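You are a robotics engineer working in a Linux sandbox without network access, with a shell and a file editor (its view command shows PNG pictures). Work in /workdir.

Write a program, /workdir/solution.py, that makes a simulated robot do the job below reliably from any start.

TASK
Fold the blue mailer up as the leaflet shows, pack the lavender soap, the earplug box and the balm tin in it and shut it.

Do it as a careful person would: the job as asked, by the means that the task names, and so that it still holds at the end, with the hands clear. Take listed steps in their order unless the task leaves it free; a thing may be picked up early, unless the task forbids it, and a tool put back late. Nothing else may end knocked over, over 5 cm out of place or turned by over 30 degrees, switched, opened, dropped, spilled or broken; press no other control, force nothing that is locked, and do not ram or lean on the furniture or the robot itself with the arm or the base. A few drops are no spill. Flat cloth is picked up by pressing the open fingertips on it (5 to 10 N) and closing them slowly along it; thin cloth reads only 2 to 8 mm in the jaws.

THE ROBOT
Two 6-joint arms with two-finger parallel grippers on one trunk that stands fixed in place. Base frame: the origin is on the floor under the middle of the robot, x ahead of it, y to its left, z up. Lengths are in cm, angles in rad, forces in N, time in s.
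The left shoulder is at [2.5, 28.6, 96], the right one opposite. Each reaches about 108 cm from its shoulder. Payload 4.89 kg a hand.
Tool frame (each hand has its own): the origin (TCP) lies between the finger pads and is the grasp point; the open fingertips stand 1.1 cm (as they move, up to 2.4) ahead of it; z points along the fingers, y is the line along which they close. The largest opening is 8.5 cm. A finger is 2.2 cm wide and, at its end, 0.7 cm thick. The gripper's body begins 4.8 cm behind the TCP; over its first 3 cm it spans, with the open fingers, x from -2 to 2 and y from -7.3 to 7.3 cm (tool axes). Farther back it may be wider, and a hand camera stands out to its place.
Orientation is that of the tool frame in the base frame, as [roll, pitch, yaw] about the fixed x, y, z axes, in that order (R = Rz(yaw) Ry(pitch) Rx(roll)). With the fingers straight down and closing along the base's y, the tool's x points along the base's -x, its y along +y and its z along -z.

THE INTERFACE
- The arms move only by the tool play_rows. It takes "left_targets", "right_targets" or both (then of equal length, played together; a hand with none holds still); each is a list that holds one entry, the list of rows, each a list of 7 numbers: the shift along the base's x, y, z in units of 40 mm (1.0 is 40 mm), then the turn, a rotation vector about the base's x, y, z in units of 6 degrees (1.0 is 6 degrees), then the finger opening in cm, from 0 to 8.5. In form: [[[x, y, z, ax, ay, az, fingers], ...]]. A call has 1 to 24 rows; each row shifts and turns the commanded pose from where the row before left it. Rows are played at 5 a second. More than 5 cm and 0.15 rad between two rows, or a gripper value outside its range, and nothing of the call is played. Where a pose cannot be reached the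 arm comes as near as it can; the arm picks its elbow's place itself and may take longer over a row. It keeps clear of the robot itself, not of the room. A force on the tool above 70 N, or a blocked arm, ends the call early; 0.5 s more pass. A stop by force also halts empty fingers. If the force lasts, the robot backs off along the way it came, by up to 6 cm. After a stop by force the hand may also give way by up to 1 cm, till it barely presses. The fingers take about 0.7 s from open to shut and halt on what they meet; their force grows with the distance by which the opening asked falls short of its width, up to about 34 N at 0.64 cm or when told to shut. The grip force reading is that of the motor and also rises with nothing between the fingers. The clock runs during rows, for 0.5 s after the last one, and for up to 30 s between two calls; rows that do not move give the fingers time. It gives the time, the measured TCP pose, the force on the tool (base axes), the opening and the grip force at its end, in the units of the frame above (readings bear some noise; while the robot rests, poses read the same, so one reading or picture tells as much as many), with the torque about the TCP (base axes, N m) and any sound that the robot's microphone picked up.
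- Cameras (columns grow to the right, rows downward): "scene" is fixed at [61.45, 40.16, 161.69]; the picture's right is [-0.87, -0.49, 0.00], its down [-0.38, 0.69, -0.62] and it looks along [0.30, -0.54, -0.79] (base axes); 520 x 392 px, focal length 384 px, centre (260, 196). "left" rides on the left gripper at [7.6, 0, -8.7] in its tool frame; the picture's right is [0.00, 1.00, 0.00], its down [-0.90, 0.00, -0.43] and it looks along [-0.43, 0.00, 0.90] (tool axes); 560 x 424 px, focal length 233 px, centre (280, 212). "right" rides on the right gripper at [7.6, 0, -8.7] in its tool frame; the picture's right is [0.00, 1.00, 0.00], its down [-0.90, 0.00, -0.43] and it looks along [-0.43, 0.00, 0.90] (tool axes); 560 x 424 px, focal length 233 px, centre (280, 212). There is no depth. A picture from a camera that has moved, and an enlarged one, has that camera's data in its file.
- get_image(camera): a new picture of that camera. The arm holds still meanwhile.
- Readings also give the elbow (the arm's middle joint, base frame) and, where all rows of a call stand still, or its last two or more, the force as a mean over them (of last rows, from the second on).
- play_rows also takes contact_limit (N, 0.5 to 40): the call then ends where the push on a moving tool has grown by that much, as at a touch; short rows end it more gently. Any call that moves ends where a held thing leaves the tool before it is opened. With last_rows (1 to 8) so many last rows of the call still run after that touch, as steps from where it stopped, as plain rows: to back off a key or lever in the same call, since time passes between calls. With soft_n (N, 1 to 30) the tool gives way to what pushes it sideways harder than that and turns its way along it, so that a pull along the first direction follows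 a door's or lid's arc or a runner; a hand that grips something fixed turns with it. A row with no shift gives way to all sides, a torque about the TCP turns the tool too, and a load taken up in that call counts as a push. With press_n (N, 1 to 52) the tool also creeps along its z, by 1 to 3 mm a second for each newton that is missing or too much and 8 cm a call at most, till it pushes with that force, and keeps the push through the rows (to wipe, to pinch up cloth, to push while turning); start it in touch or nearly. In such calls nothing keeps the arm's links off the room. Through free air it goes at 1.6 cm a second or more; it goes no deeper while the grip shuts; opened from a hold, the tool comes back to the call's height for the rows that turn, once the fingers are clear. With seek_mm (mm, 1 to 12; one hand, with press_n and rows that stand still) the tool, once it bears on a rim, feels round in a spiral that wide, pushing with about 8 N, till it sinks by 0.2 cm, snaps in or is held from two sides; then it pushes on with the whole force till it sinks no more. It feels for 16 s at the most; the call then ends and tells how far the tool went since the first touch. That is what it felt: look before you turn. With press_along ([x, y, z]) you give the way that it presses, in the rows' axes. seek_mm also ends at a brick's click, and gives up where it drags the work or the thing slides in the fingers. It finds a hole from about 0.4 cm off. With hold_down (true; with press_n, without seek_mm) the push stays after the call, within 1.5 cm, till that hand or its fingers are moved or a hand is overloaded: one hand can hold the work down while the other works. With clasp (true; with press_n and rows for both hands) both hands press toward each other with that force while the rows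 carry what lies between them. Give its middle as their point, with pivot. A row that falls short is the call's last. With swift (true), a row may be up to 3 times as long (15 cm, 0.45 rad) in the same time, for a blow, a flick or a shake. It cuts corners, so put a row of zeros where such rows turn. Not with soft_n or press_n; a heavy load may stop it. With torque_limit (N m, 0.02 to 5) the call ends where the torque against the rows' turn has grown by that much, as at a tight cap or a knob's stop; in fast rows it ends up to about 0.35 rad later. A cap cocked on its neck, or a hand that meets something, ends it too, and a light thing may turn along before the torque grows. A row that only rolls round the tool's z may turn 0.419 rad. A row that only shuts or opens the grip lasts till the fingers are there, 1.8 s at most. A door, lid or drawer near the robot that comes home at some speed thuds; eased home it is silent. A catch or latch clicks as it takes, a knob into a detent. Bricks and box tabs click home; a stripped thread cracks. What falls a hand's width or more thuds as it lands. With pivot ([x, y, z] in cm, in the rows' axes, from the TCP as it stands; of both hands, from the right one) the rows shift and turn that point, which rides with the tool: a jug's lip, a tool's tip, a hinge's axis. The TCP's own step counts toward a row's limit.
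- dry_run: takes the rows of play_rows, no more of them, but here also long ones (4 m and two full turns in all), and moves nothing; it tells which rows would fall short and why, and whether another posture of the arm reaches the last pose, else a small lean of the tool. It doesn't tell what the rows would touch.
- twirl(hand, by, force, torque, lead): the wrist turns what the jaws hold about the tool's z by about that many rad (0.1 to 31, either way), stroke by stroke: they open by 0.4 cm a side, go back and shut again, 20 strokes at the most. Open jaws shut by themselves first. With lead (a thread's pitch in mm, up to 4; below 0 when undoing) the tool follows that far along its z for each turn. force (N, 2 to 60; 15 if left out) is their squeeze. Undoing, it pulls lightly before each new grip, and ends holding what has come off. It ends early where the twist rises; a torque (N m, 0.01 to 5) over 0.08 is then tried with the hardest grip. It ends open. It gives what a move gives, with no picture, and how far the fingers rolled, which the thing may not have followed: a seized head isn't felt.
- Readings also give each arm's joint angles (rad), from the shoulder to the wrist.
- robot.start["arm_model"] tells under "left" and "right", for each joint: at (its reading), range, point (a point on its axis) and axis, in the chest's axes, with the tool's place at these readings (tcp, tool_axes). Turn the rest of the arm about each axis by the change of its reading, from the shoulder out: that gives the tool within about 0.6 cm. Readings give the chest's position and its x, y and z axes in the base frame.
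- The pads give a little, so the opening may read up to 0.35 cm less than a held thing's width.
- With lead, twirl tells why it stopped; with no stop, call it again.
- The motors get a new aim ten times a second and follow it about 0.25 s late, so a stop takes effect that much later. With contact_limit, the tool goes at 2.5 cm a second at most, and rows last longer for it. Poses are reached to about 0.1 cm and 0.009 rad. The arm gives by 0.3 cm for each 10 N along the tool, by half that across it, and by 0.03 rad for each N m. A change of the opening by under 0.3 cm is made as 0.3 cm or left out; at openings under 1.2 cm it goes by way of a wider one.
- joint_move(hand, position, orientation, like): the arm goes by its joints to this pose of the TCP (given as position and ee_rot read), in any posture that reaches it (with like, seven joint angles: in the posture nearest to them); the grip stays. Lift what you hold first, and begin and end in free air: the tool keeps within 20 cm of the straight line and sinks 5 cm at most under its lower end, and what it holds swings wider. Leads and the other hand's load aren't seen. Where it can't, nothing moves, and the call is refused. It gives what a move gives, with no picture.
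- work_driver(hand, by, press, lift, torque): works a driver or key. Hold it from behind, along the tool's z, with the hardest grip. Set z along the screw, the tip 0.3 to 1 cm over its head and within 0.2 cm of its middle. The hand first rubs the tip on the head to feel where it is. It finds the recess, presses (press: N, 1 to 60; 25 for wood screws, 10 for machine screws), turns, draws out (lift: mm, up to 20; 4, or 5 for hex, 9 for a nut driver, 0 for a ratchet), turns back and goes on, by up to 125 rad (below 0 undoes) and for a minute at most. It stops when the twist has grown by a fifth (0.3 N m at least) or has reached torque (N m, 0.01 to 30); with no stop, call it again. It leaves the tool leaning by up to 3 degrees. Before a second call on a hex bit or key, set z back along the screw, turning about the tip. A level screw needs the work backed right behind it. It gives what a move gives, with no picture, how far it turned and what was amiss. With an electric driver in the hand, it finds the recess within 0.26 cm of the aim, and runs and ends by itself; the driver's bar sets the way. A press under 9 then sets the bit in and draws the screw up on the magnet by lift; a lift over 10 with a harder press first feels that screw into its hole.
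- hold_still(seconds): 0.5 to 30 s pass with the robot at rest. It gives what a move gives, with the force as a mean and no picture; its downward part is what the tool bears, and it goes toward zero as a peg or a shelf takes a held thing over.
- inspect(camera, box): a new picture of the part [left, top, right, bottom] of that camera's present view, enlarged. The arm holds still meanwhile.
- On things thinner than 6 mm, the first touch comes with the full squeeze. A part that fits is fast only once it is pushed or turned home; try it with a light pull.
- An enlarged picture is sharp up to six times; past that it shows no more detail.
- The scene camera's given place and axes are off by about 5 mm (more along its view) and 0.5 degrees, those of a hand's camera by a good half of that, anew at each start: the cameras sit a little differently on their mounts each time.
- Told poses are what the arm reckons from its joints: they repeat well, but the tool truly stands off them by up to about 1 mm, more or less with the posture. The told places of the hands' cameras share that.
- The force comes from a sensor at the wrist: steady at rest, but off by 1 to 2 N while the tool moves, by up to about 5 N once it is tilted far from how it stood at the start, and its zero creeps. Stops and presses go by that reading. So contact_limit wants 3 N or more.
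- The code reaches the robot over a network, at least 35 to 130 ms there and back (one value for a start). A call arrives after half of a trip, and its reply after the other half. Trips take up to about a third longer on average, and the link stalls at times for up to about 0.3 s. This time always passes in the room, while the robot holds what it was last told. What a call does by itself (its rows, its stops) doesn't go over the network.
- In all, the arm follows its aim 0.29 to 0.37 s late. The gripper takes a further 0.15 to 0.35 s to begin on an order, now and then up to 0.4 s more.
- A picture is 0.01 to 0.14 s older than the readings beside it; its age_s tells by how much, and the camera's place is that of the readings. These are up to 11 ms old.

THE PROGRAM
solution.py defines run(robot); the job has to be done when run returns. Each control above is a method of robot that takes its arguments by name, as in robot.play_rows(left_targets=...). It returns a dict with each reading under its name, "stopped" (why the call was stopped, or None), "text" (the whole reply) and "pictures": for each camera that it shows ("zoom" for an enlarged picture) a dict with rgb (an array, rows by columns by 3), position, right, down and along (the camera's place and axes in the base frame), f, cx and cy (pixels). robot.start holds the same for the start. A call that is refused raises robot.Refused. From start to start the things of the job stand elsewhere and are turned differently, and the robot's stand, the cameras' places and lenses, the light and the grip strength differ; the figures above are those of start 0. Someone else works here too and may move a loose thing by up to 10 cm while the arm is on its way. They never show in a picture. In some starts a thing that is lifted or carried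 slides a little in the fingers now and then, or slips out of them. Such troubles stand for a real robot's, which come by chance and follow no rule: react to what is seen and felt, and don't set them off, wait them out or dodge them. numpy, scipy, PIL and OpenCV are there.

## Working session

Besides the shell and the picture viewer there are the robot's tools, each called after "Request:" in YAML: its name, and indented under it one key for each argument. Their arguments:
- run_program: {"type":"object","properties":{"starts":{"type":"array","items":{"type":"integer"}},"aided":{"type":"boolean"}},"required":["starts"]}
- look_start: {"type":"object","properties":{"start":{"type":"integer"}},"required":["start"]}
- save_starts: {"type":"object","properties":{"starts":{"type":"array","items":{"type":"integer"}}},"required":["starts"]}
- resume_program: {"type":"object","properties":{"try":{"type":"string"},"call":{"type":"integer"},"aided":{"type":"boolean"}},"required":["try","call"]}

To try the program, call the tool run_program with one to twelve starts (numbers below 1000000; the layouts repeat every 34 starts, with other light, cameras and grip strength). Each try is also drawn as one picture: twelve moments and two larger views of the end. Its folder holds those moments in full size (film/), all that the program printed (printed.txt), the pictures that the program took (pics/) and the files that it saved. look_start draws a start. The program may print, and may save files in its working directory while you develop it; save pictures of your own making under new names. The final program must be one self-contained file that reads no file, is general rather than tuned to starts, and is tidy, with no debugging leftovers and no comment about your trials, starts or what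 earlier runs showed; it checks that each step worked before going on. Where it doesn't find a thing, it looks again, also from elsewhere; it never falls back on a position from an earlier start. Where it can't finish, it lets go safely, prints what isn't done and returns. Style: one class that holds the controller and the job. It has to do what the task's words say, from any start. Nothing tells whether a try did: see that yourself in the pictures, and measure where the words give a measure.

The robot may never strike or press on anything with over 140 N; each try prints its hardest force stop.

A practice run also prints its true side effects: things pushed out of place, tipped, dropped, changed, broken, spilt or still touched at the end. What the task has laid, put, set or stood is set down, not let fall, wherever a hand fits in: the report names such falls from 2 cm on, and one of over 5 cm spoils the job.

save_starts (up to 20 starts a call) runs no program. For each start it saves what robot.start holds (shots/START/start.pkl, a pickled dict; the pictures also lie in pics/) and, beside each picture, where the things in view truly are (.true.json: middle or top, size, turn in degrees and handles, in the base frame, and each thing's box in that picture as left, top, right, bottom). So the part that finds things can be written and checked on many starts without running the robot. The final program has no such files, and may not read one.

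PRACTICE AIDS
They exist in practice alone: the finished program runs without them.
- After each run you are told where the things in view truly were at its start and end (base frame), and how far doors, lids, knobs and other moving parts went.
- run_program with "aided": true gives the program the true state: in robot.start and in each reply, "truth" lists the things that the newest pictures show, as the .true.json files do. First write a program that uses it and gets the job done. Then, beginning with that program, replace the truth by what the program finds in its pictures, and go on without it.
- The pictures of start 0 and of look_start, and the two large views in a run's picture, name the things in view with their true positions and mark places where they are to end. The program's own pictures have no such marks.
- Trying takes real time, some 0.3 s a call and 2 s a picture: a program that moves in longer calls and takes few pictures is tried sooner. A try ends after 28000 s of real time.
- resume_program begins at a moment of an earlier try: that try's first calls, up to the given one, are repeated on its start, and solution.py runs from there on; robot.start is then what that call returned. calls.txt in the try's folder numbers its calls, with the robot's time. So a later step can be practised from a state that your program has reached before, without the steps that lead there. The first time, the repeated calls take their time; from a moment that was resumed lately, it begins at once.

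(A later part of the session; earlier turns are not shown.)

```bash
cd /workdir && wc -l dev/src/*.py
```

```text
  243 dev/src/a_head.py
  176 dev/src/b_control.py
  212 dev/src/c_sight.py
  590 dev/src/d_job.py
 1221 total
```

```bash
cd /workdir && cat dev/src/a_head.py dev/src/b_control.py
```

```text
"""Folds the blue mailer, packs the soap, the earplug box and the balm tin in it and shuts it.

Lengths are in cm, angles in degrees. The mailer's frame has its origin on the table under the middle
of the base: u runs from the front wall to the back wall, v to the left, z up. A hand's pose is
(position of the TCP, rotation, opening) in the robot's base frame.

The blank is folded with its front overhanging the table's edge, where a finger can get under the card.
The card springs back, so each crease is bent well past the angle at which it is to stay.
"""
import itertools
import re
from functools import partial

import cv2
import numpy as np
from scipy.optimize import least_squares
from scipy.spatial.transform import Rotation

SIDE = {"left": 1, "right": -1}
OTHER = {"left": "right", "right": "left"}
UP = np.array([0.0, 0.0, 1.0])
FINGERS_DOWN = np.diag([-1.0, 1.0, -1.0])
OPEN = 8.5
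TRIES = 3  # of each step

TABLE_HEIGHT = 74.0
CARD = 0.3
FOLDING_INSET = 3.1  # of the base's middle from the table's edge
PACKING_INSET = 8.0
MAT = 10.0  # the side of a square under each of the goods that covers its mat

# In the order of packing. Each has a white label on top, in a border of its own hue that is as much
# greener than grey as its tint tells.
GOODS = {
    "lavender soap": {"size": (7.0, 4.8, 1.8), "label": (6.1, 4.0), "round": False, "hue": 270, "tint": -0.25},
    "earplug box": {"size": (5.6, 3.6, 1.7), "label": (4.9, 2.95), "round": False, "hue": 28, "tint": 0.02},
    "balm tin": {"size": (4.3, 4.3, 1.7), "label": (3.45, 3.45), "round": True, "hue": 130, "tint": 0.22},
}


def blank_panels():
    """Gives each panel of the flat blank: its parent, a point on its crease, the way out and its outline."""
    def whole(half):
        return half + [(u, -v) for u, v in reversed(half)]

    def strip(near, far, half_near, half_far):
        return [(-half_near, near), (half_near, near), (half_far, far), (-half_far, far)]

    ear = [(5.45, 8.05), (12.6, 8.05), (12.5, 10.3), (11.1, 12.75), (5.9, 12.75), (5.5, 12.4)]
    wing = [(13.1, 7.3), (22.2, 7.3), (19.85, 14.05), (17.4, 14.05), (15.8, 12.6), (14.8, 11.5), (13.8, 9.9),
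            (13.3, 8.6)]
    panels = {
        "base": (None, (0, 0), (1, 0), whole([(-5.15, 8.3), (5.15, 8.3)])),
        "front wall": ("base", (-5.15, 0), (-1, 0),
                       whole([(-11.85, 0.3), (-12.3, 0.9), (-12.85, 1.05), (-12.85, 8.05), (-5.15, 8.05)])),
        "back wall": ("base", (5.15, 0), (1, 0), whole([(5.15, 8.05), (12.9, 8.05)])),
        "lid": ("back wall", (12.9, 0), (1, 0), whole([(12.9, 7.3), (22.85, 7.3)])),
        "flap": ("lid", (22.85, 0), (1, 0),
                 whole([(22.85, 6.8), (27.6, 6.8), (28.7, 6.47), (29.62, 5.55), (29.95, 4.4)])),
    }
    for side, k in SIDE.items():
        for name, parent, crease, outline in [
            ("front ear", "front wall", 8.05, [(-u, v) for u, v in ear]),
            ("back ear", "back wall", 8.05, ear),
            ("wing", "lid", 7.3, wing),
            ("outer wall", "base", 8.3, strip(8.3, 16.1, 5.3, 5.3)),
            ("wall top", f"{side} outer wall", 16.1, strip(16.1, 16.7, 4.95, 4.95)),
            ("inner wall", f"{side} wall top", 16.7, strip(16.7, 24.25, 4.95, 4.6)),
        ]:
            panels[f"{side} {name}"] = (parent, (0, k * crease), (0, k), [(u, k * v) for u, v in outline])
    return panels


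PANELS = blank_panels()


def blank_samples():
    """Gives the corners, points along the outer rims and points within the faces, as rows (panel, u, v, ...).

    A rim's row also holds the way out of its panel."""
    corners, rims, faces = [], [], []
    for index, (parent, _, away, outline) in enumerate(PANELS.values()):
        outline = np.float32(outline)
        sense = np.sign(cv2.contourArea(outline, oriented=True))
        corners += [(index, *corner) for corner in outline]
        for a, b in zip(outline, np.roll(outline, -1, axis=0)):
            length = np.linalg.norm(b - a)
            out = sense * np.array([b[1] - a[1], a[0] - b[0]]) / length
            count = 0 if parent and out @ away < -0.999 else int(length / 0.7)
            rims += [(index, *(a + (b - a) * (i + 0.5) / count), *out) for i in range(count)]
        grid = [np.arange(low + 0.8, high, 2.0) for low, high in zip(outline.min(0), outline.max(0))]
        faces += [(index, u, v) for u, v in itertools.product(*grid)
                  if cv2.pointPolygonTest(outline, (float(u), float(v)), False) > 0]
    return np.array(corners), np.array(rims), np.array(faces)


CORNERS, RIMS, FACES = blank_samples()


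def vec(*values):
    return np.array(values, float)


def unit(vector):
    return np.asarray(vector, float) / np.linalg.norm(vector)


def sind(angle):
    return np.sin(np.radians(angle))


def cosd(angle):
    return np.cos(np.radians(angle))


def wrap(angle, period=360):
    return (angle + period / 2) % period - period / 2


def span(start, end, count):
    """Gives even steps from start, which is left out, to end."""
    return np.linspace(start, end, count + 1)[1:]


def turned(rotation_vector):
    return Rotation.from_rotvec(rotation_vector, degrees=True).as_matrix()


def turn_between(before, after):
    return Rotation.from_matrix(after @ before.T).as_rotvec(degrees=True)


def orient(lean=(0, 0), yaw=0):
    """Gives the rotation of a hand whose body leans toward +x and +y; at yaw 0 its camera faces the robot."""
    return turned([-lean[1], lean[0], 0]) @ turned(yaw * UP) @ FINGERS_DOWN


def lean_and_yaw(rotation):
    body = -rotation[:, 2]
    level = max(np.hypot(body[0], body[1]), 1e-9)
    lean = body[:2] / level * np.degrees(np.arctan2(level, body[2]))
    rest = orient(lean).T @ rotation
    return lean, -np.degrees(np.arctan2(rest[1, 0], rest[0, 0]))


def finger_reach(opening):
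    """Gives how far the fingertips stand ahead of the TCP."""
    return np.sqrt(5.75 ** 2 - (opening / 2 - 0.57) ** 2) - 3.32


def box_gap(points, place, size):
    """Gives how near points come to a rectangle of that size at an x, y and yaw; below 0 if within it."""
    beyond = np.abs((points - place[:2]) @ turned(place[2] * UP)[:2, :2]) - vec(*size[:2]) / 2
    return np.min(np.linalg.norm(np.maximum(beyond, 0), axis=1) + np.minimum(beyond.max(axis=1), 0))


def arm_posture(hand, position, rotation):
    """Gives the places of the arm's joints for a pose, the yaw that they add up to and whether the pose is in easy reach."""
    k = SIDE[hand]
    shoulder, z = vec(6, 42 * k, 96), rotation[:, 2]
    wrist = position - 24.2 * z
    x, y, _ = wrist - shoulder
    heading = np.degrees(np.arctan2(y, x) + np.arcsin(13.4 * k / np.hypot(x, y)))
    ahead, across = vec(cosd(heading), sind(heading), 0), vec(-sind(heading), cosd(heading), 0)
    link = unit(np.cross(z, across))
    knuckle = wrist - 10 * link
    out, up = (knuckle - shoulder) @ ahead, knuckle[2] - shoulder[2]
    bend = np.arccos(np.clip((out ** 2 + up ** 2 - 42.5 ** 2 - 39.2 ** 2) / (2 * 42.5 * 39.2), -1, 1))
    lift = np.arctan2(out, up) - np.arctan2(39.2 * np.sin(bend), 42.5 + 39.2 * np.cos(bend))
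    elbow = shoulder + 42.5 * (np.sin(lift) * ahead + np.cos(lift) * UP)
    roll = np.degrees(np.arctan2(-rotation[:, 0] @ np.cross(z, link), -rotation[:, 0] @ link))
    easy = np.hypot(out, up) < 81.4 and bend < 2.66 and knuckle[0] > 22.5 and abs(z @ across) < 0.97 and abs(roll) < 172
    joints = [wrist, knuckle, knuckle + 13.4 * k * across, elbow]
    return {"joints": joints, "yaw": heading - roll, "easy": easy}


def arm_spheres(hand, pose):
    """Gives rows (x, y, z, radius) that cover the fingers (the first ten), the hand and the forearm."""
    position, rotation, opening = pose
    tip, half = finger_reach(opening), opening / 2
    finger = [(half + 0.4, tip - 0.9, 1.1), (half + 0.7, tip - 2.6, 1.3), (half + 1.2, tip - 4.5, 1.7),
              (3 + half / 2, -4.2, 2), (4.6, -6.3, 2.2)]
    body = [(0, -8.5, 4), (0, -12, 4.4), (0, -16, 4.4), (0, -20, 4.8), (8, -9.2, 2.2), (5, -11, 1.5), (-4.5, -10.5, 2.2)]
    spheres = np.array([(0, k * y, z, r) for k in (1, -1) for y, z, r in finger] + [(x, 0, z, r) for x, z, r in body])
    spheres[:, :3] = position + spheres[:, :3] @ rotation.T
    joints = arm_posture(hand, position, rotation)["joints"]
    links = [(*(a + (b - a) * i / count), 5 if i else 5.8)
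             for a, b, count in zip(joints, joints[1:], (2, 2, 7)) for i in range(count)]
    return np.vstack([spheres, links])


def project(picture, points):
    """Gives the columns and rows at which points show in a picture."""
    local = (points - picture["position"]) @ picture["axes"]
    depth = np.maximum(local[..., 2:], 1e-3)
    return picture["f"] * local[..., :2] / depth + picture["centre"]


def on_level(picture, pixels, z):
    """Gives the x and y at which pixels' rays meet a level plane."""
    rays = np.c_[(pixels - picture["centre"]) / picture["f"], np.ones(len(pixels))] @ picture["axes"].T
    return picture["position"][:2] + rays[:, :2] * (z - picture["position"][2]) / np.minimum(rays[:, 2:], -1e-3)


def sample(image, pixels, outside=0.0):
    """Gives an image's values at an array (m, n, 2) of places between its pixels."""
    pixels = np.float32(np.clip(pixels, -1e4, 1e4))
    return cv2.remap(image, pixels[..., 0], pixels[..., 1], cv2.INTER_LINEAR, borderValue=outside)


def panel_frames(place, table, angles):
    """Gives the rotations and shifts that take each panel from the flat blank to the base frame."""
    frames = {None: (turned(place[2] * UP), vec(place[0], place[1], table + CARD / 2))}
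    for (name, (parent, crease, out, _)), angle in zip(PANELS.items(), angles):
        rotation, shift = frames[parent]
        crease, out = vec(*crease, 0), vec(*out, 0)
        along = vec(out[1], -out[0], 0)
        fold = (np.outer(along, along) + np.outer(cosd(angle) * out + sind(angle) * UP, out)
                + np.outer(cosd(angle) * UP - sind(angle) * out, UP))
        frames[name] = (rotation @ fold, shift + rotation @ (crease - fold @ crease))
    return tuple(np.array([frames[name][i] for name in PANELS]) for i in (0, 1))


def panel_points(frames, samples, eye):
    """Gives where rows (panel, u, v) lie, each on the face of its panel that is turned to the eye."""
    rotations, shifts = (part[samples[:, 0].astype(int)] for part in frames)
    points = shifts + rotations[:, :, 0] * samples[:, 1:2] + rotations[:, :, 1] * samples[:, 2:3]
    normals = rotations[:, :, 2]
    return points + normals * CARD / 2 * np.sign(np.sum((eye - points) * normals, axis=1, keepdims=True))


def silhouette(picture, frames):
    mask = np.zeros(picture["card"].shape, np.float32)
    points = panel_points(frames, CORNERS, picture["position"])
    ahead = (points - picture["position"]) @ picture["axes"][:, 2] > 1
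    pixels = project(picture, points)
    for index in range(len(PANELS)):
        own = CORNERS[:, 0] == index
        if ahead[own].all():
            cv2.fillPoly(mask, [np.int32(pixels[own] * 8)], 1.0, shift=3)
    return mask


class MailerJob:
    """Holds the arms' controller, what is known of the table and the mailer, and the steps of the job.

    A step that finds something amiss raises RuntimeError."""

    def __init__(self, robot):
        self.robot = robot
        self.reading = dict(robot.start)
        self.aim = {hand: self.pose(hand) for hand in SIDE}
        self.mounts = {hand: np.zeros(6) for hand in SIDE}  # each camera's shift and turn on its mount
        self.table = TABLE_HEIGHT
        self.edge = 0.0
        self.place = np.zeros(3)  # the mailer's x, y and turn
        self.angles = dict.fromkeys(PANELS, 0.0)
        self.goods = {}  # x, y, top and yaw of those that were seen on the table
        self.stack = CARD  # the height to which the tray is filled

    # ----- Control -----

    def call(self, control, **arguments):
        reply = getattr(self.robot, control)(**arguments)
        self.reading.update(reply)
        return reply

    def wait(self, seconds):
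        self.call("hold_still", seconds=seconds)

    def pose(self, hand):
        rotation = Rotation.from_euler("xyz", self.reading[f"{hand}_ee_rot"]).as_matrix()
        return vec(*self.reading[f"{hand}_position"]), rotation, float(np.clip(self.width(hand), 0, OPEN))

    def width(self, hand):
        return self.reading[f"{hand}_gripper_width"]

    def press(self, hand):
        """Gives the force with which the hand bears down."""
        return self.reading[f"{hand}_ft_force"][2]

    def tips(self, point, lean=(0, 0), yaw=0, opening=0, face=None, rim=None, rotation=None, place=None):
        """Gives the pose that has the middle of the fingertips at a point of the mailer's frame.

        With face, a normal, the fingers are shifted along it till they just touch the plane through the
        point; rim, a direction and a distance, tells where that plane ends."""
        rotation = orient(lean, yaw) if rotation is None else rotation
        point = vec(*point)
        if face is not None:
            back = np.arange(0, 5.01 if rim else 0.7, 0.1)
            half = opening / 2 + np.interp(back, [0, 0.55, 0.6, 3, 5], [0.75, 0.75, 1.4, 1.45, 3.2])
            hull = np.vstack([np.c_[0 * back + x, k * half, -back] for x in (-1.1, 1.1) for k in (-1, 1)]) @ rotation.T
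            if rim:
                hull = hull[hull @ rim[0] <= rim[1]]
            point = point - unit(face) * (hull @ unit(face)).min()
        x, y, turn = self.place if place is None else place
        axes = turned(turn * UP)
        tip = vec(x, y, self.table) + axes @ point
        return tip - axes @ rotation[:, 2] * finger_reach(opening), axes @ rotation, opening

    def inner_pad(self, hand, point, lean, opening):
        """Gives the pose in which the finger nearer to the mailer's middle has its pad's end at the point."""
        rotation = orient(lean)
        return self.tips(vec(*point) + SIDE[hand] * rotation[:, 1] * opening / 2, lean, opening=opening)

    def rows_through(self, paths, step):
        """Cuts the hands' paths into poses a row apart, with yaws that keep the wrists inside their range."""
        def coordinates(hand, pose):
            lean, yaw = lean_and_yaw(pose[1])
            about = arm_posture(hand, *pose[:2])["yaw"]
            return np.r_[pose[0], lean, about + wrap(yaw - about)]

        rows = [{hand: self.aim[hand] for hand in paths}]
        for index in range(max(map(len, paths.values()))):
            goals = {hand: path[min(index, len(path) - 1)] for hand, path in paths.items()}
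            legs = {hand: (coordinates(hand, rows[-1][hand]), coordinates(hand, goals[hand])) for hand in paths}
            count = 1
            for a, b in legs.values():
                turn = np.linalg.norm(turn_between(orient(a[3:5], a[5]), orient(*np.split(a + (b - a) / 10, [3, 5])[1:])))
                count = max(count, int(np.ceil(max(np.linalg.norm((b - a)[:3]) / step, 10 * turn / 7.3) - 1e-6)))
            for share in span(0, 1, count):
                between = {hand: a + (b - a) * share for hand, (a, b) in legs.items()}
                rows.append({hand: (c[:3], orient(c[3:5], c[5]), goals[hand][2]) for hand, c in between.items()})
        return rows

    def check_clear(self, poses):
        """Refuses poses that are out of reach, or bring an arm against the table or the other arm."""
        spheres = {hand: arm_spheres(hand, pose) for hand, pose in {**self.aim, **poses}.items()}
        for hand, pose in poses.items():
            x, _, z, radius = spheres[hand][13:].T
            if not arm_posture(hand, *pose[:2])["easy"]:
                raise RuntimeError(f"the {hand} arm can't reach there")
            if np.min(np.hypot(np.maximum(self.edge - x, 0), np.maximum(z - self.table, 0)) - radius) < 1:
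                raise RuntimeError(f"the {hand} arm would meet the table")
        left, right = spheres["left"][:, None], spheres["right"][None]
        if np.min(np.linalg.norm((left - right)[..., :3], axis=2) - (left + right)[..., 3]) < -0.5:
            raise RuntimeError("the arms would meet")

    def move(self, paths, step=4.5, touch=None):
        """Takes each hand in paths through its list of poses, by at most step a row; gives the replies' text.

        With touch the move ends where the push has grown by that force."""
        for hand in paths:
            unloaded = np.linalg.norm(self.reading[f"{hand}_ft_force"]) < 5
            if unloaded and np.linalg.norm(self.aim[hand][0] - self.pose(hand)[0]) > 0.3:
                self.resync(hand)
        rows = self.rows_through(paths, step)
        for poses in rows[1:]:
            self.check_clear(poses)
        text = ""
        for first in range(0, len(rows) - 1, 24):
            part = rows[first:first + 25]
            arguments = {"contact_limit": touch} if touch else {}
            for hand in paths:
                arguments[f"{hand}_targets"] = [[
                    np.r_[(b[hand][0] - a[hand][0]) / 4, turn_between(a[hand][1], b[hand][1]) / 6, b[hand][2]].tolist()
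                    for a, b in zip(part, part[1:])]]
            reply = self.call("play_rows", **arguments)
            text += reply["text"]
            self.aim.update(part[-1])
            if reply["stopped"] or "out of reach" in reply["text"]:
                for hand in paths:
                    self.resync(hand)
                lost_hold = re.search(r"row (\d+).*left the tool", str(reply["stopped"]))
                if lost_hold:  # as happens whenever card comes out from between the fingers
                    rest = rows[min(first + int(lost_hold[1]), len(rows) - 1):]
                    return text + self.move({hand: [poses[hand] for poses in rest] for hand in paths}, step, touch)
                if touch and reply["stopped"]:
                    break
                raise RuntimeError(f"a move ended early: {reply['stopped'] or 'out of reach'}")
        return text

    def resync(self, hand):
        """Aims on from where the hand is, as the robot does after a stop."""
        self.aim[hand] = (*self.pose(hand)[:2], self.aim[hand][2])

    def push(self, hand, path, step=1.0, limit=12):
        """Pushes card along a path and gives up where it jams."""
        self.move({hand: path}, step, touch=limit)
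        if self.reading["stopped"]:
            raise RuntimeError("the card jams")

    def grip(self, hand, opening):
        """Opens or shuts the fingers where they are; gives their width."""
        self.move({hand: [(*self.aim[hand][:2], opening)] * 5})
        return self.width(hand)

    def lookout(self, hand):
        """Gives a pose beside and above the mailer from which the hand's camera sees all of it."""
        k = SIDE[hand]
        return self.tips((-2, k * 26, 24), (0, k * 55), k * 90, place=(*self.place[:2], 0))

    def holds_good(self, hand):
        return self.reading[f"{hand}_grip_force"] > 8 and 3 < self.width(hand) and self.aim[hand][2] < self.width(hand) < 7.5

    def bear_down(self, hand, pose):
        """Lowers a hand onto the card to hold it down."""
        free = self.press(hand)
        self.move({hand: [pose]}, 0.5)
        self.note("held")
        if self.press(hand) - free < 4:
            raise RuntimeError(f"the {hand} hand finds nothing to hold down")

    def withdraw(self, hand):
        """Sets down what a hand carries, lets go, backs it out along its fingers and takes it to its lookout."""
        position, rotation, opening = self.aim[hand]
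        if np.linalg.norm(position - self.lookout(hand)[0]) < 1:
            return
        if self.holds_good(hand):
            self.move({hand: [(vec(*position[:2], self.table + 1.5), rotation, opening)]}, 0.4, touch=3)
        opening = min(OPEN, self.width(hand) + 1.2) if self.width(hand) > 0.15 else 0
        self.grip(hand, opening)
        position = self.aim[hand][0]
        back = position - 7 * rotation[:, 2]
        if not arm_posture(hand, back, rotation)["easy"]:
            back = position + 7 * UP
        self.move({hand: [(back, rotation, opening)]}, 2)
        self.move({hand: [(vec(*back[:2], max(back[2], self.table + 20)), rotation, opening), self.lookout(hand)]}, 3)
```

```bash
cd /workdir && cat dev/src/c_sight.py dev/wrap.py dev/mk2.sh dev/res.sh dev/sum.sh
```

```text
    # ----- Sight -----

    def picture(self, camera):
        """Takes a picture and marks its pixels: 1 for blue card, -1 for other things, 0 where an arm is."""
        shot = self.call("get_image", camera=camera)["pictures"][camera]
        rgb = np.float32(shot["rgb"])
        axes = np.column_stack([shot["right"], shot["down"], shot["along"]])
        told = {"camera": camera, "told": (vec(*shot["position"]), axes), "rgb": rgb, "f": shot["f"],
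                "centre": vec(shot["cx"], shot["cy"]) - 0.5}
        picture = self.mounted(told, self.mounts)
        height, width = rgb.shape[:2]
        pixels = np.dstack(np.meshgrid(np.arange(1.5, width, 4), np.arange(1.5, height, 4)))
        rays = np.dstack([(pixels - picture["centre"]) / picture["f"], np.ones(pixels.shape[:2])]) @ axes.T
        rays /= np.linalg.norm(rays, axis=2, keepdims=True)
        spheres = np.vstack([arm_spheres(hand, self.pose(hand)) for hand in SIDE])
        centres, radii = spheres[:, :3] - picture["position"], 1.1 * spheres[:, 3] + 0.2
        tangents = np.sum(centres ** 2, axis=1) - radii ** 2
        hidden = ((rays @ centres.T > np.sqrt(np.abs(tangents))) & (tangents > 10)).any(axis=2)
        picture["free"] = cv2.resize(np.float32(~hidden), (width, height), interpolation=cv2.INTER_NEAREST)
        red, _, blue = cv2.split(cv2.GaussianBlur(rgb, (0, 0), 0.7))
        picture["tint"] = blue - red
        picture["card"] = np.clip((np.log((blue + 4) / (red + 4)) - 0.33) / 0.1, -1, 1) * picture["free"]
        return picture

    def pictures_from(self, poses):
        self.move({hand: [pose] for hand, pose in poses.items()})
        return [self.picture(hand) for hand in poses]

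    @staticmethod
    def mounted(picture, mounts):
        """Gives the picture with its camera's place put right for how the camera sits on its mount."""
        position, axes = picture["told"]
        mount = mounts.get(picture["camera"], np.zeros(6))
        return {**picture, "position": position + axes @ mount[:3], "axes": axes @ turned(mount[3:])}

    def search(self, pictures, reach, sweep):
        """Moves the mailer's model, by up to reach and sweep, to where most of it lies on blue card."""
        body = panel_points(panel_frames((0, 0, 0), self.table, self.angles.values()), FACES, 1000 * UP)[::2]
        for step in (4.0, 1.5, 0.5):
            shifts = np.arange(-reach, reach + 0.01, step)
            shifts = np.array([(x, y, 0) for x in shifts for y in shifts]) + vec(*self.place[:2], 0)
            found = []
            for turn in self.place[2] + np.arange(-sweep, sweep + 0.01, 3 * step):
                points = (body @ turned(turn * UP).T)[None] + shifts[:, None]
                scores = sum(sample(picture["card"], project(picture, points)).sum(axis=1) for picture in pictures)
                found.append((scores.max(), *shifts[scores.argmax(), :2], wrap(turn)))
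            self.place = vec(*max(found)[1:])
            reach, sweep = 1.5 * step, 4.5 * step

    def scan(self, pictures, name):
        """Turns one panel of the model to where it covers the most blue card and the least else."""
        def score(angle):
            frames = panel_frames(self.place, self.table, {**self.angles, name: angle}.values())
            covered = sum(np.vdot(silhouette(picture, frames), picture["card"]) for picture in pictures)
            return covered - 0.7 * abs(angle - self.angles[name])

        self.angles[name] = max([self.angles[name], *np.arange(0.0, 121, 5)], key=score)

    @staticmethod
    def match_rims(picture, frames, reach):
        """Looks for the card's rim within reach pixels of the model's outline.

        Gives the rim samples that were found, their pixels and normals, and how many should have shown."""
        points = panel_points(frames, RIMS, picture["position"])
        rotations = frames[0][RIMS[:, 0].astype(int)]
        outward = rotations[:, :, 0] * RIMS[:, 3:4] + rotations[:, :, 1] * RIMS[:, 4:5]
        pixels = project(picture, points)
        along = project(picture, points + 0.1 * np.cross(rotations[:, :, 2], outward)) - pixels
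        normals = along[:, ::-1] * (1, -1) / (np.linalg.norm(along, axis=1, keepdims=True) + 1e-9)
        normals *= np.sign(np.sum(normals * (project(picture, points + 0.1 * outward) - pixels), axis=1, keepdims=True))

        def across(image, offsets):
            return sample(image, pixels[:, None] + normals[:, None] * np.array(offsets)[:, None])

        model = silhouette(picture, frames)
        due = ((across(model, [2.5, 4.5]).max(axis=1) < 0.3) & (across(model, [-2, -3.5]).min(axis=1) > 0.7)
               & (across(picture["free"], [-4, 4]).min(axis=1) > 0.5))
        offsets = np.arange(-reach, reach + 0.01, 0.25)
        drop = across(picture["tint"], offsets - 0.75) - across(picture["tint"], offsets + 0.75)
        rim = (across(picture["card"], offsets - 2) > 0.3) & (across(picture["card"], offsets + 2) < -0.3)
        best = np.argmax(np.where(rim, drop * (1 - 0.3 * np.abs(offsets) / reach), 0), axis=1)
        found = due & rim[np.arange(len(best)), best] & (np.abs(offsets[best]) < reach)
        return RIMS[found], (pixels + normals * offsets[best, None])[found], normals[found], due.sum()

    def fit(self, pictures, loose=(), calibrate=False):
        """Fits the mailer's place and folds, and the cameras' mounts if asked, to the card's rims.

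        Gives the share of the model's outline that lies on a rim."""
        def unpack(values):
            return panel_frames(values[:3], self.table, values[3:-12]), dict(zip(SIDE, values[-12:].reshape(2, 6)))

        def state(change):
            values = start.copy()
            values[free] += change * spread[free]
            return values

        def errors(change):
            frames, mounts = unpack(state(change))
            parts = [change]
            for picture, (rims, pixels, normals, _) in zip(pictures, matches):
                view = self.mounted(picture, mounts)
                off = np.sum((project(view, panel_points(frames, rims, view["position"])) - pixels) * normals, axis=1)
                parts.append(off / (1 + (3 * off / reach) ** 2) ** 0.25)
            return np.concatenate(parts)

        start = np.r_[self.place, list(self.angles.values()), np.ravel(list(self.mounts.values()))]
        folds = [20 if name in loose else 2 if self.angles[name] else 0 for name in PANELS]
        spread = np.r_[3, 3, 10, folds, np.full(12, 0.2 if calibrate else 0)]
        free = spread > 0
        change = np.zeros(free.sum())
        for reach in (12, 6, 3, 2):
            frames, mounts = unpack(state(change))
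            matches = [self.match_rims(self.mounted(picture, mounts), frames, reach) for picture in pictures]
            change = least_squares(errors, change, max_nfev=8).x
        values = state(change)
        self.place, self.mounts = values[:3], unpack(values)[1]
        self.angles.update({name: angle for name, angle in zip(PANELS, values[3:-12]) if name in loose})
        return sum(len(match[0]) for match in matches) / max(30, sum(match[3] for match in matches))

    def look(self, hands=tuple(SIDE), loose=(), more=()):
        """Finds the mailer, and the angles of the loose panels, from these hands' lookouts and in more pictures."""
        for _ in range(3):
            pictures = [*self.pictures_from({hand: self.lookout(hand) for hand in hands}), *more]
            more, expected = (), (self.place, dict(self.angles))
            for reach in (0, 14):
                self.place, self.angles = expected[0], dict(expected[1])
                if reach:
                    self.search(pictures, reach, 40)
                for name in loose:
                    self.scan(pictures, name)
                if self.fit(pictures, loose) > 0.7:
                    return
        raise RuntimeError("the mailer isn't seen as it should be")

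    def confirm(self, hands):
        """Makes sure, just before these hands set to, that the mailer is still as it was seen."""
        frames = panel_frames(self.place, self.table, self.angles.values())
        matches = [self.match_rims(self.picture(hand), frames, 7) for hand in hands]
        self.note("confirm %d/%d" % (sum(len(match[0]) for match in matches), sum(match[3] for match in matches)))
        if sum(len(match[0]) for match in matches) < 0.72 * sum(match[3] for match in matches):
            raise RuntimeError("the mailer has been moved")

    def expect(self, panel, least):
        if self.angles[panel] < least:
            raise RuntimeError(f"the {panel} has sprung back to {self.angles[panel]:.0f} degrees")

    def find_edge(self, pictures):
        """Finds where, going ahead, the grey floor gives way to the wooden table."""
        xs = np.arange(self.place[0] - 30, self.place[0] - 3, 0.05)
        strip = np.dstack(np.broadcast_arrays(xs[None], self.place[1] + np.arange(-25, 25, 0.5)[:, None], self.table))
        rises = []
        for picture in pictures:
            pixels = project(picture, strip)
            red, _, blue = cv2.split(sample(picture["rgb"], pixels))
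            warmth = np.where(sample(picture["card"], pixels) < -0.9, np.log((red + 4) / (blue + 4)), np.nan)
            rises.append(np.nan_to_num(np.clip(warmth[:, 10:] - warmth[:, :-10], -0.5, 0.5)))
        rise = np.vstack(rises).mean(axis=0)
        if rise.max() < 0.04:
            raise RuntimeError("the table's edge isn't seen")
        self.edge = np.average(xs[5:-5], weights=np.maximum(rise - 0.7 * rise.max(), 0))

    def find_good(self, name, pictures, top=2.6):
        """Finds one of the goods by its label or, if that is face down, by its colour.

        Gives its x, y and yaw for a top that high over the table, or None."""
        good, found = GOODS[name], [(1.0, None)]
        for picture in pictures:
            rgb = cv2.GaussianBlur(picture["rgb"], (0, 0), 0.6)
            hue, saturation, _ = cv2.split(cv2.cvtColor(rgb, cv2.COLOR_RGB2HSV))
            own = np.abs(wrap(hue - good["hue"])) < 25
            masks = [(rgb.min(axis=2) > level, good["label"]) for level in range(70, 250, 15)]
            masks += [(own & (saturation > level), good["size"][:2]) for level in (0.3, 0.45, 0.6, 0.7)]
            for mask, size in masks:
                for contour in cv2.findContours(np.uint8(mask), cv2.RETR_LIST, cv2.CHAIN_APPROX_NONE)[0]:
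                    if not 25 < len(contour) < 900:
                        continue
                    pixels = contour[:, 0].astype(float)
                    outline = cv2.convexHull(np.float32(on_level(picture, pixels, self.table + top)))
                    (x, y), sides, yaw = cv2.minAreaRect(outline)
                    misfit = np.abs(np.log((vec(max(sides), min(sides)) + 0.12) / size)).sum() / 0.35
                    if misfit > 1 or not self.edge - 3 < x < self.edge + 48:
                        continue
                    fill = cv2.contourArea(outline) / np.prod(sides)
                    solid = cv2.contourArea(contour) / max(cv2.contourArea(cv2.convexHull(contour)), 1)
                    misfit += abs(fill - (0.8 if good["round"] else 0.96)) / 0.25 + max(0, 0.9 - solid) / 0.1
                    middle = pixels.mean(axis=0)
                    within, border = (np.median(sample(rgb, (middle + scale * (pixels - middle))[None])[0], axis=0)
                                      for scale in (0.8, 1.14))
                    if size == good["label"]:
                        tint = 1 - (border[0] + border[2]) / (2 * border[1] + 1)
                        misfit += abs(np.clip(tint, -0.25, 0.22) - good["tint"]) / 0.3
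                        misfit += max(0, 0.82 - within.min() / within.max()) / 0.1
                        misfit += max(0, border.min() / within.min() - 0.8) / 0.1
                    else:
                        misfit += 0.4 + (not mask[int(middle[1]), int(middle[0])])
                    found.append((misfit, vec(x, y, wrap(yaw + 90 * (sides[1] > sides[0]), 180))))
        self.dev_found = found
        return min(found, key=lambda candidate: candidate[0])[1]

    def over_table(self, aside, x=78):
        """Gives poses from which the hands look straight down on the table, that far to the mailer's sides."""
        return {hand: self.tips((0, k * aside, 28), (-3, k * 5), place=(x, self.place[1], 0)) for hand, k in SIDE.items()}

    def hunt(self, name):
        """Looks all over the table for one of the goods."""
        for aside, x in ((33, 78), (24, 66), (45, 66), (45, 82), (24, 78)):
            seen = self.find_good(name, self.pictures_from(self.over_table(aside, x)))
            if seen is not None:
                self.goods[name] = seen
                return
        raise RuntimeError(f"the {name} isn't seen")



# ================= dev only =================
import pickle as _pickle, time as _time
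np.set_printoptions(precision=2, suppress=True, linewidth=200)
_log=open('log.txt','w')
def log(*a): print(*a,file=_log,flush=True)
TN={'lid wing':'wing','tuck flap':'flap','lid flap':'flap'}
def short(n): return ''.join(w[0] for w in n.split()).upper()+('g' if 'wing' in n else '')
class Dev(MailerJob):
    def __init__(s,robot):
        super().__init__(robot); s.truth={}; s.n=0; s.shots=[]; s.take(robot.start); s.loud=False
    def take(s,r):
        for t in r.get('truth') or []:
            n=t['name'].replace('blue mailer ','')
            for a,b in TN.items(): n=n.replace(a,b)
            s.truth[n]=t
    def call(s,control,**k):
        r=super().call(control,**k); s.n+=1; s.take(r)
        ex=' | '.join(l for l in r['text'].split('\n') if l.startswith('heard'))
        if r.get('stopped') or ex: log(f'   #{s.n}',str(r.get('stopped')).replace('the force on the tool changed by as much as was asked','touch')[:160],ex)
        if control=='get_image':
            p=dict(r['pictures'][k['camera']])
            _pickle.dump(dict(camera=k['camera'],shot=p,reading={a:b for a,b in s.reading.items() if a not in('pictures','text','truth','arm_model')},edge=s.edge,stack=s.stack,goods=dict(s.goods),truth=dict(s.truth),place=s.place,angles=dict(s.angles),mounts=s.mounts),open(f'shot{s.n:03d}.pkl','wb'))
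        return r
    def true_place(s):
        m=s.truth['blue mailer']; return vec(*m['centre'][:2],wrap(m['yaw']+90))
    def true_angles(s): return {n:s.truth[n]['now'] if n in s.truth and 'now' in s.truth[n] else 0. for n in PANELS}
    def note(s,tag=''):
        f=lambda h:'%.0f %.0f %.0f w%.2f'%(*s.reading[h+'_ft_force'],s.width(h))
        T=''
        if 'blue mailer' in s.truth:
            A={n:a for n,a in s.true_angles().items() if abs(a)>2.5 and not(s.angles['left inner wall']==90 and abs(a-90)<4.5 and n not in('lid','flap') and 'wing' not in n)}
            T=' '.join(f'{short(n)}={a:.0f}' for n,a in A.items())+' | d %.1f %.1f %.0f'%tuple(s.true_place()-s.place)
        log(f'#{s.n} t={s.reading["t"]:.0f}',tag,'|',T,'| L',f('left'),'R',f('right'))
    first,last=0,99
    def steps(s): return super().steps()[s.first:s.last+1]
    def go(s,first=0,last=99):
        s.first,s.last=first,last; s.run(); s.note('END'); s.picture('scene')
    def attempt(s,step,loose):
        log(f'== {getattr(step,"func",step).__name__} {getattr(step,"args","")} #{s.n}'); return super().attempt(step,loose)
    def look(s,*a,**k):
        super().look(*a,**k); s.note('look '+' '.join(f'{short(n)}={v:.0f}' for n,v in s.angles.items() if abs(v)>2.5 and v!=90))
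    def fit(s,*a,**k):
        r=super().fit(*a,**k); log('   share %.2f'%r); return r
    fine=False
    def push(s,hand,path,*a,**k):
        if not s.fine: return super().push(hand,path,*a,**k)
        for i in range(0,len(path),2):
            try: super().push(hand,path[i:i+2],*a,**k)
            finally: s.note('  push')
#!/bin/bash
cd /workdir; cat dev/src/[a-d]_*.py dev/wrap.py - > solution.py
#!/bin/bash
# res.sh run shot first [last]  -> solution.py that takes the state of that picture and runs these steps
cd /workdir
python3 - "$@" <<'P' | dev/mk2.sh
import sys,pickle
run,k,first=sys.argv[1],int(sys.argv[2]),int(sys.argv[3]); last=int(sys.argv[4]) if len(sys.argv)>4 else 99
d=pickle.load(open(f'/workdir/runs/{run}/shot{k:03d}.pkl','rb'))
L=lambda a:[round(float(x),4) for x in a]
print('def run(robot):\n    s=Dev(robot)')
print(f'    s.place=vec(*{L(d["place"])}); s.edge={float(d["edge"])}; s.angles={ {n:round(float(a),1) for n,a in d["angles"].items()} }; s.stack={d.get("stack",5.5)}')
print(f'    s.mounts={{h:vec(*m) for h,m in { {h:L(m) for h,m in d["mounts"].items()} }.items()}}')
print(f'    s.goods={{h:vec(*m) for h,m in { {h:L(m) for h,m in d["goods"].items()} }.items()}}')
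print(f'    s.look(); s.go({first},{last})')
P
#!/bin/bash
# sum.sh RUN
for d in /workdir/runs/$1_*; do echo "--- $(basename $d): $(grep -v '^$' $d/printed.txt | tr '\n' ' ' | cut -c1-400)"; grep -h "TROUBLE\|END" $d/log.txt | cut -c1-220; done
```

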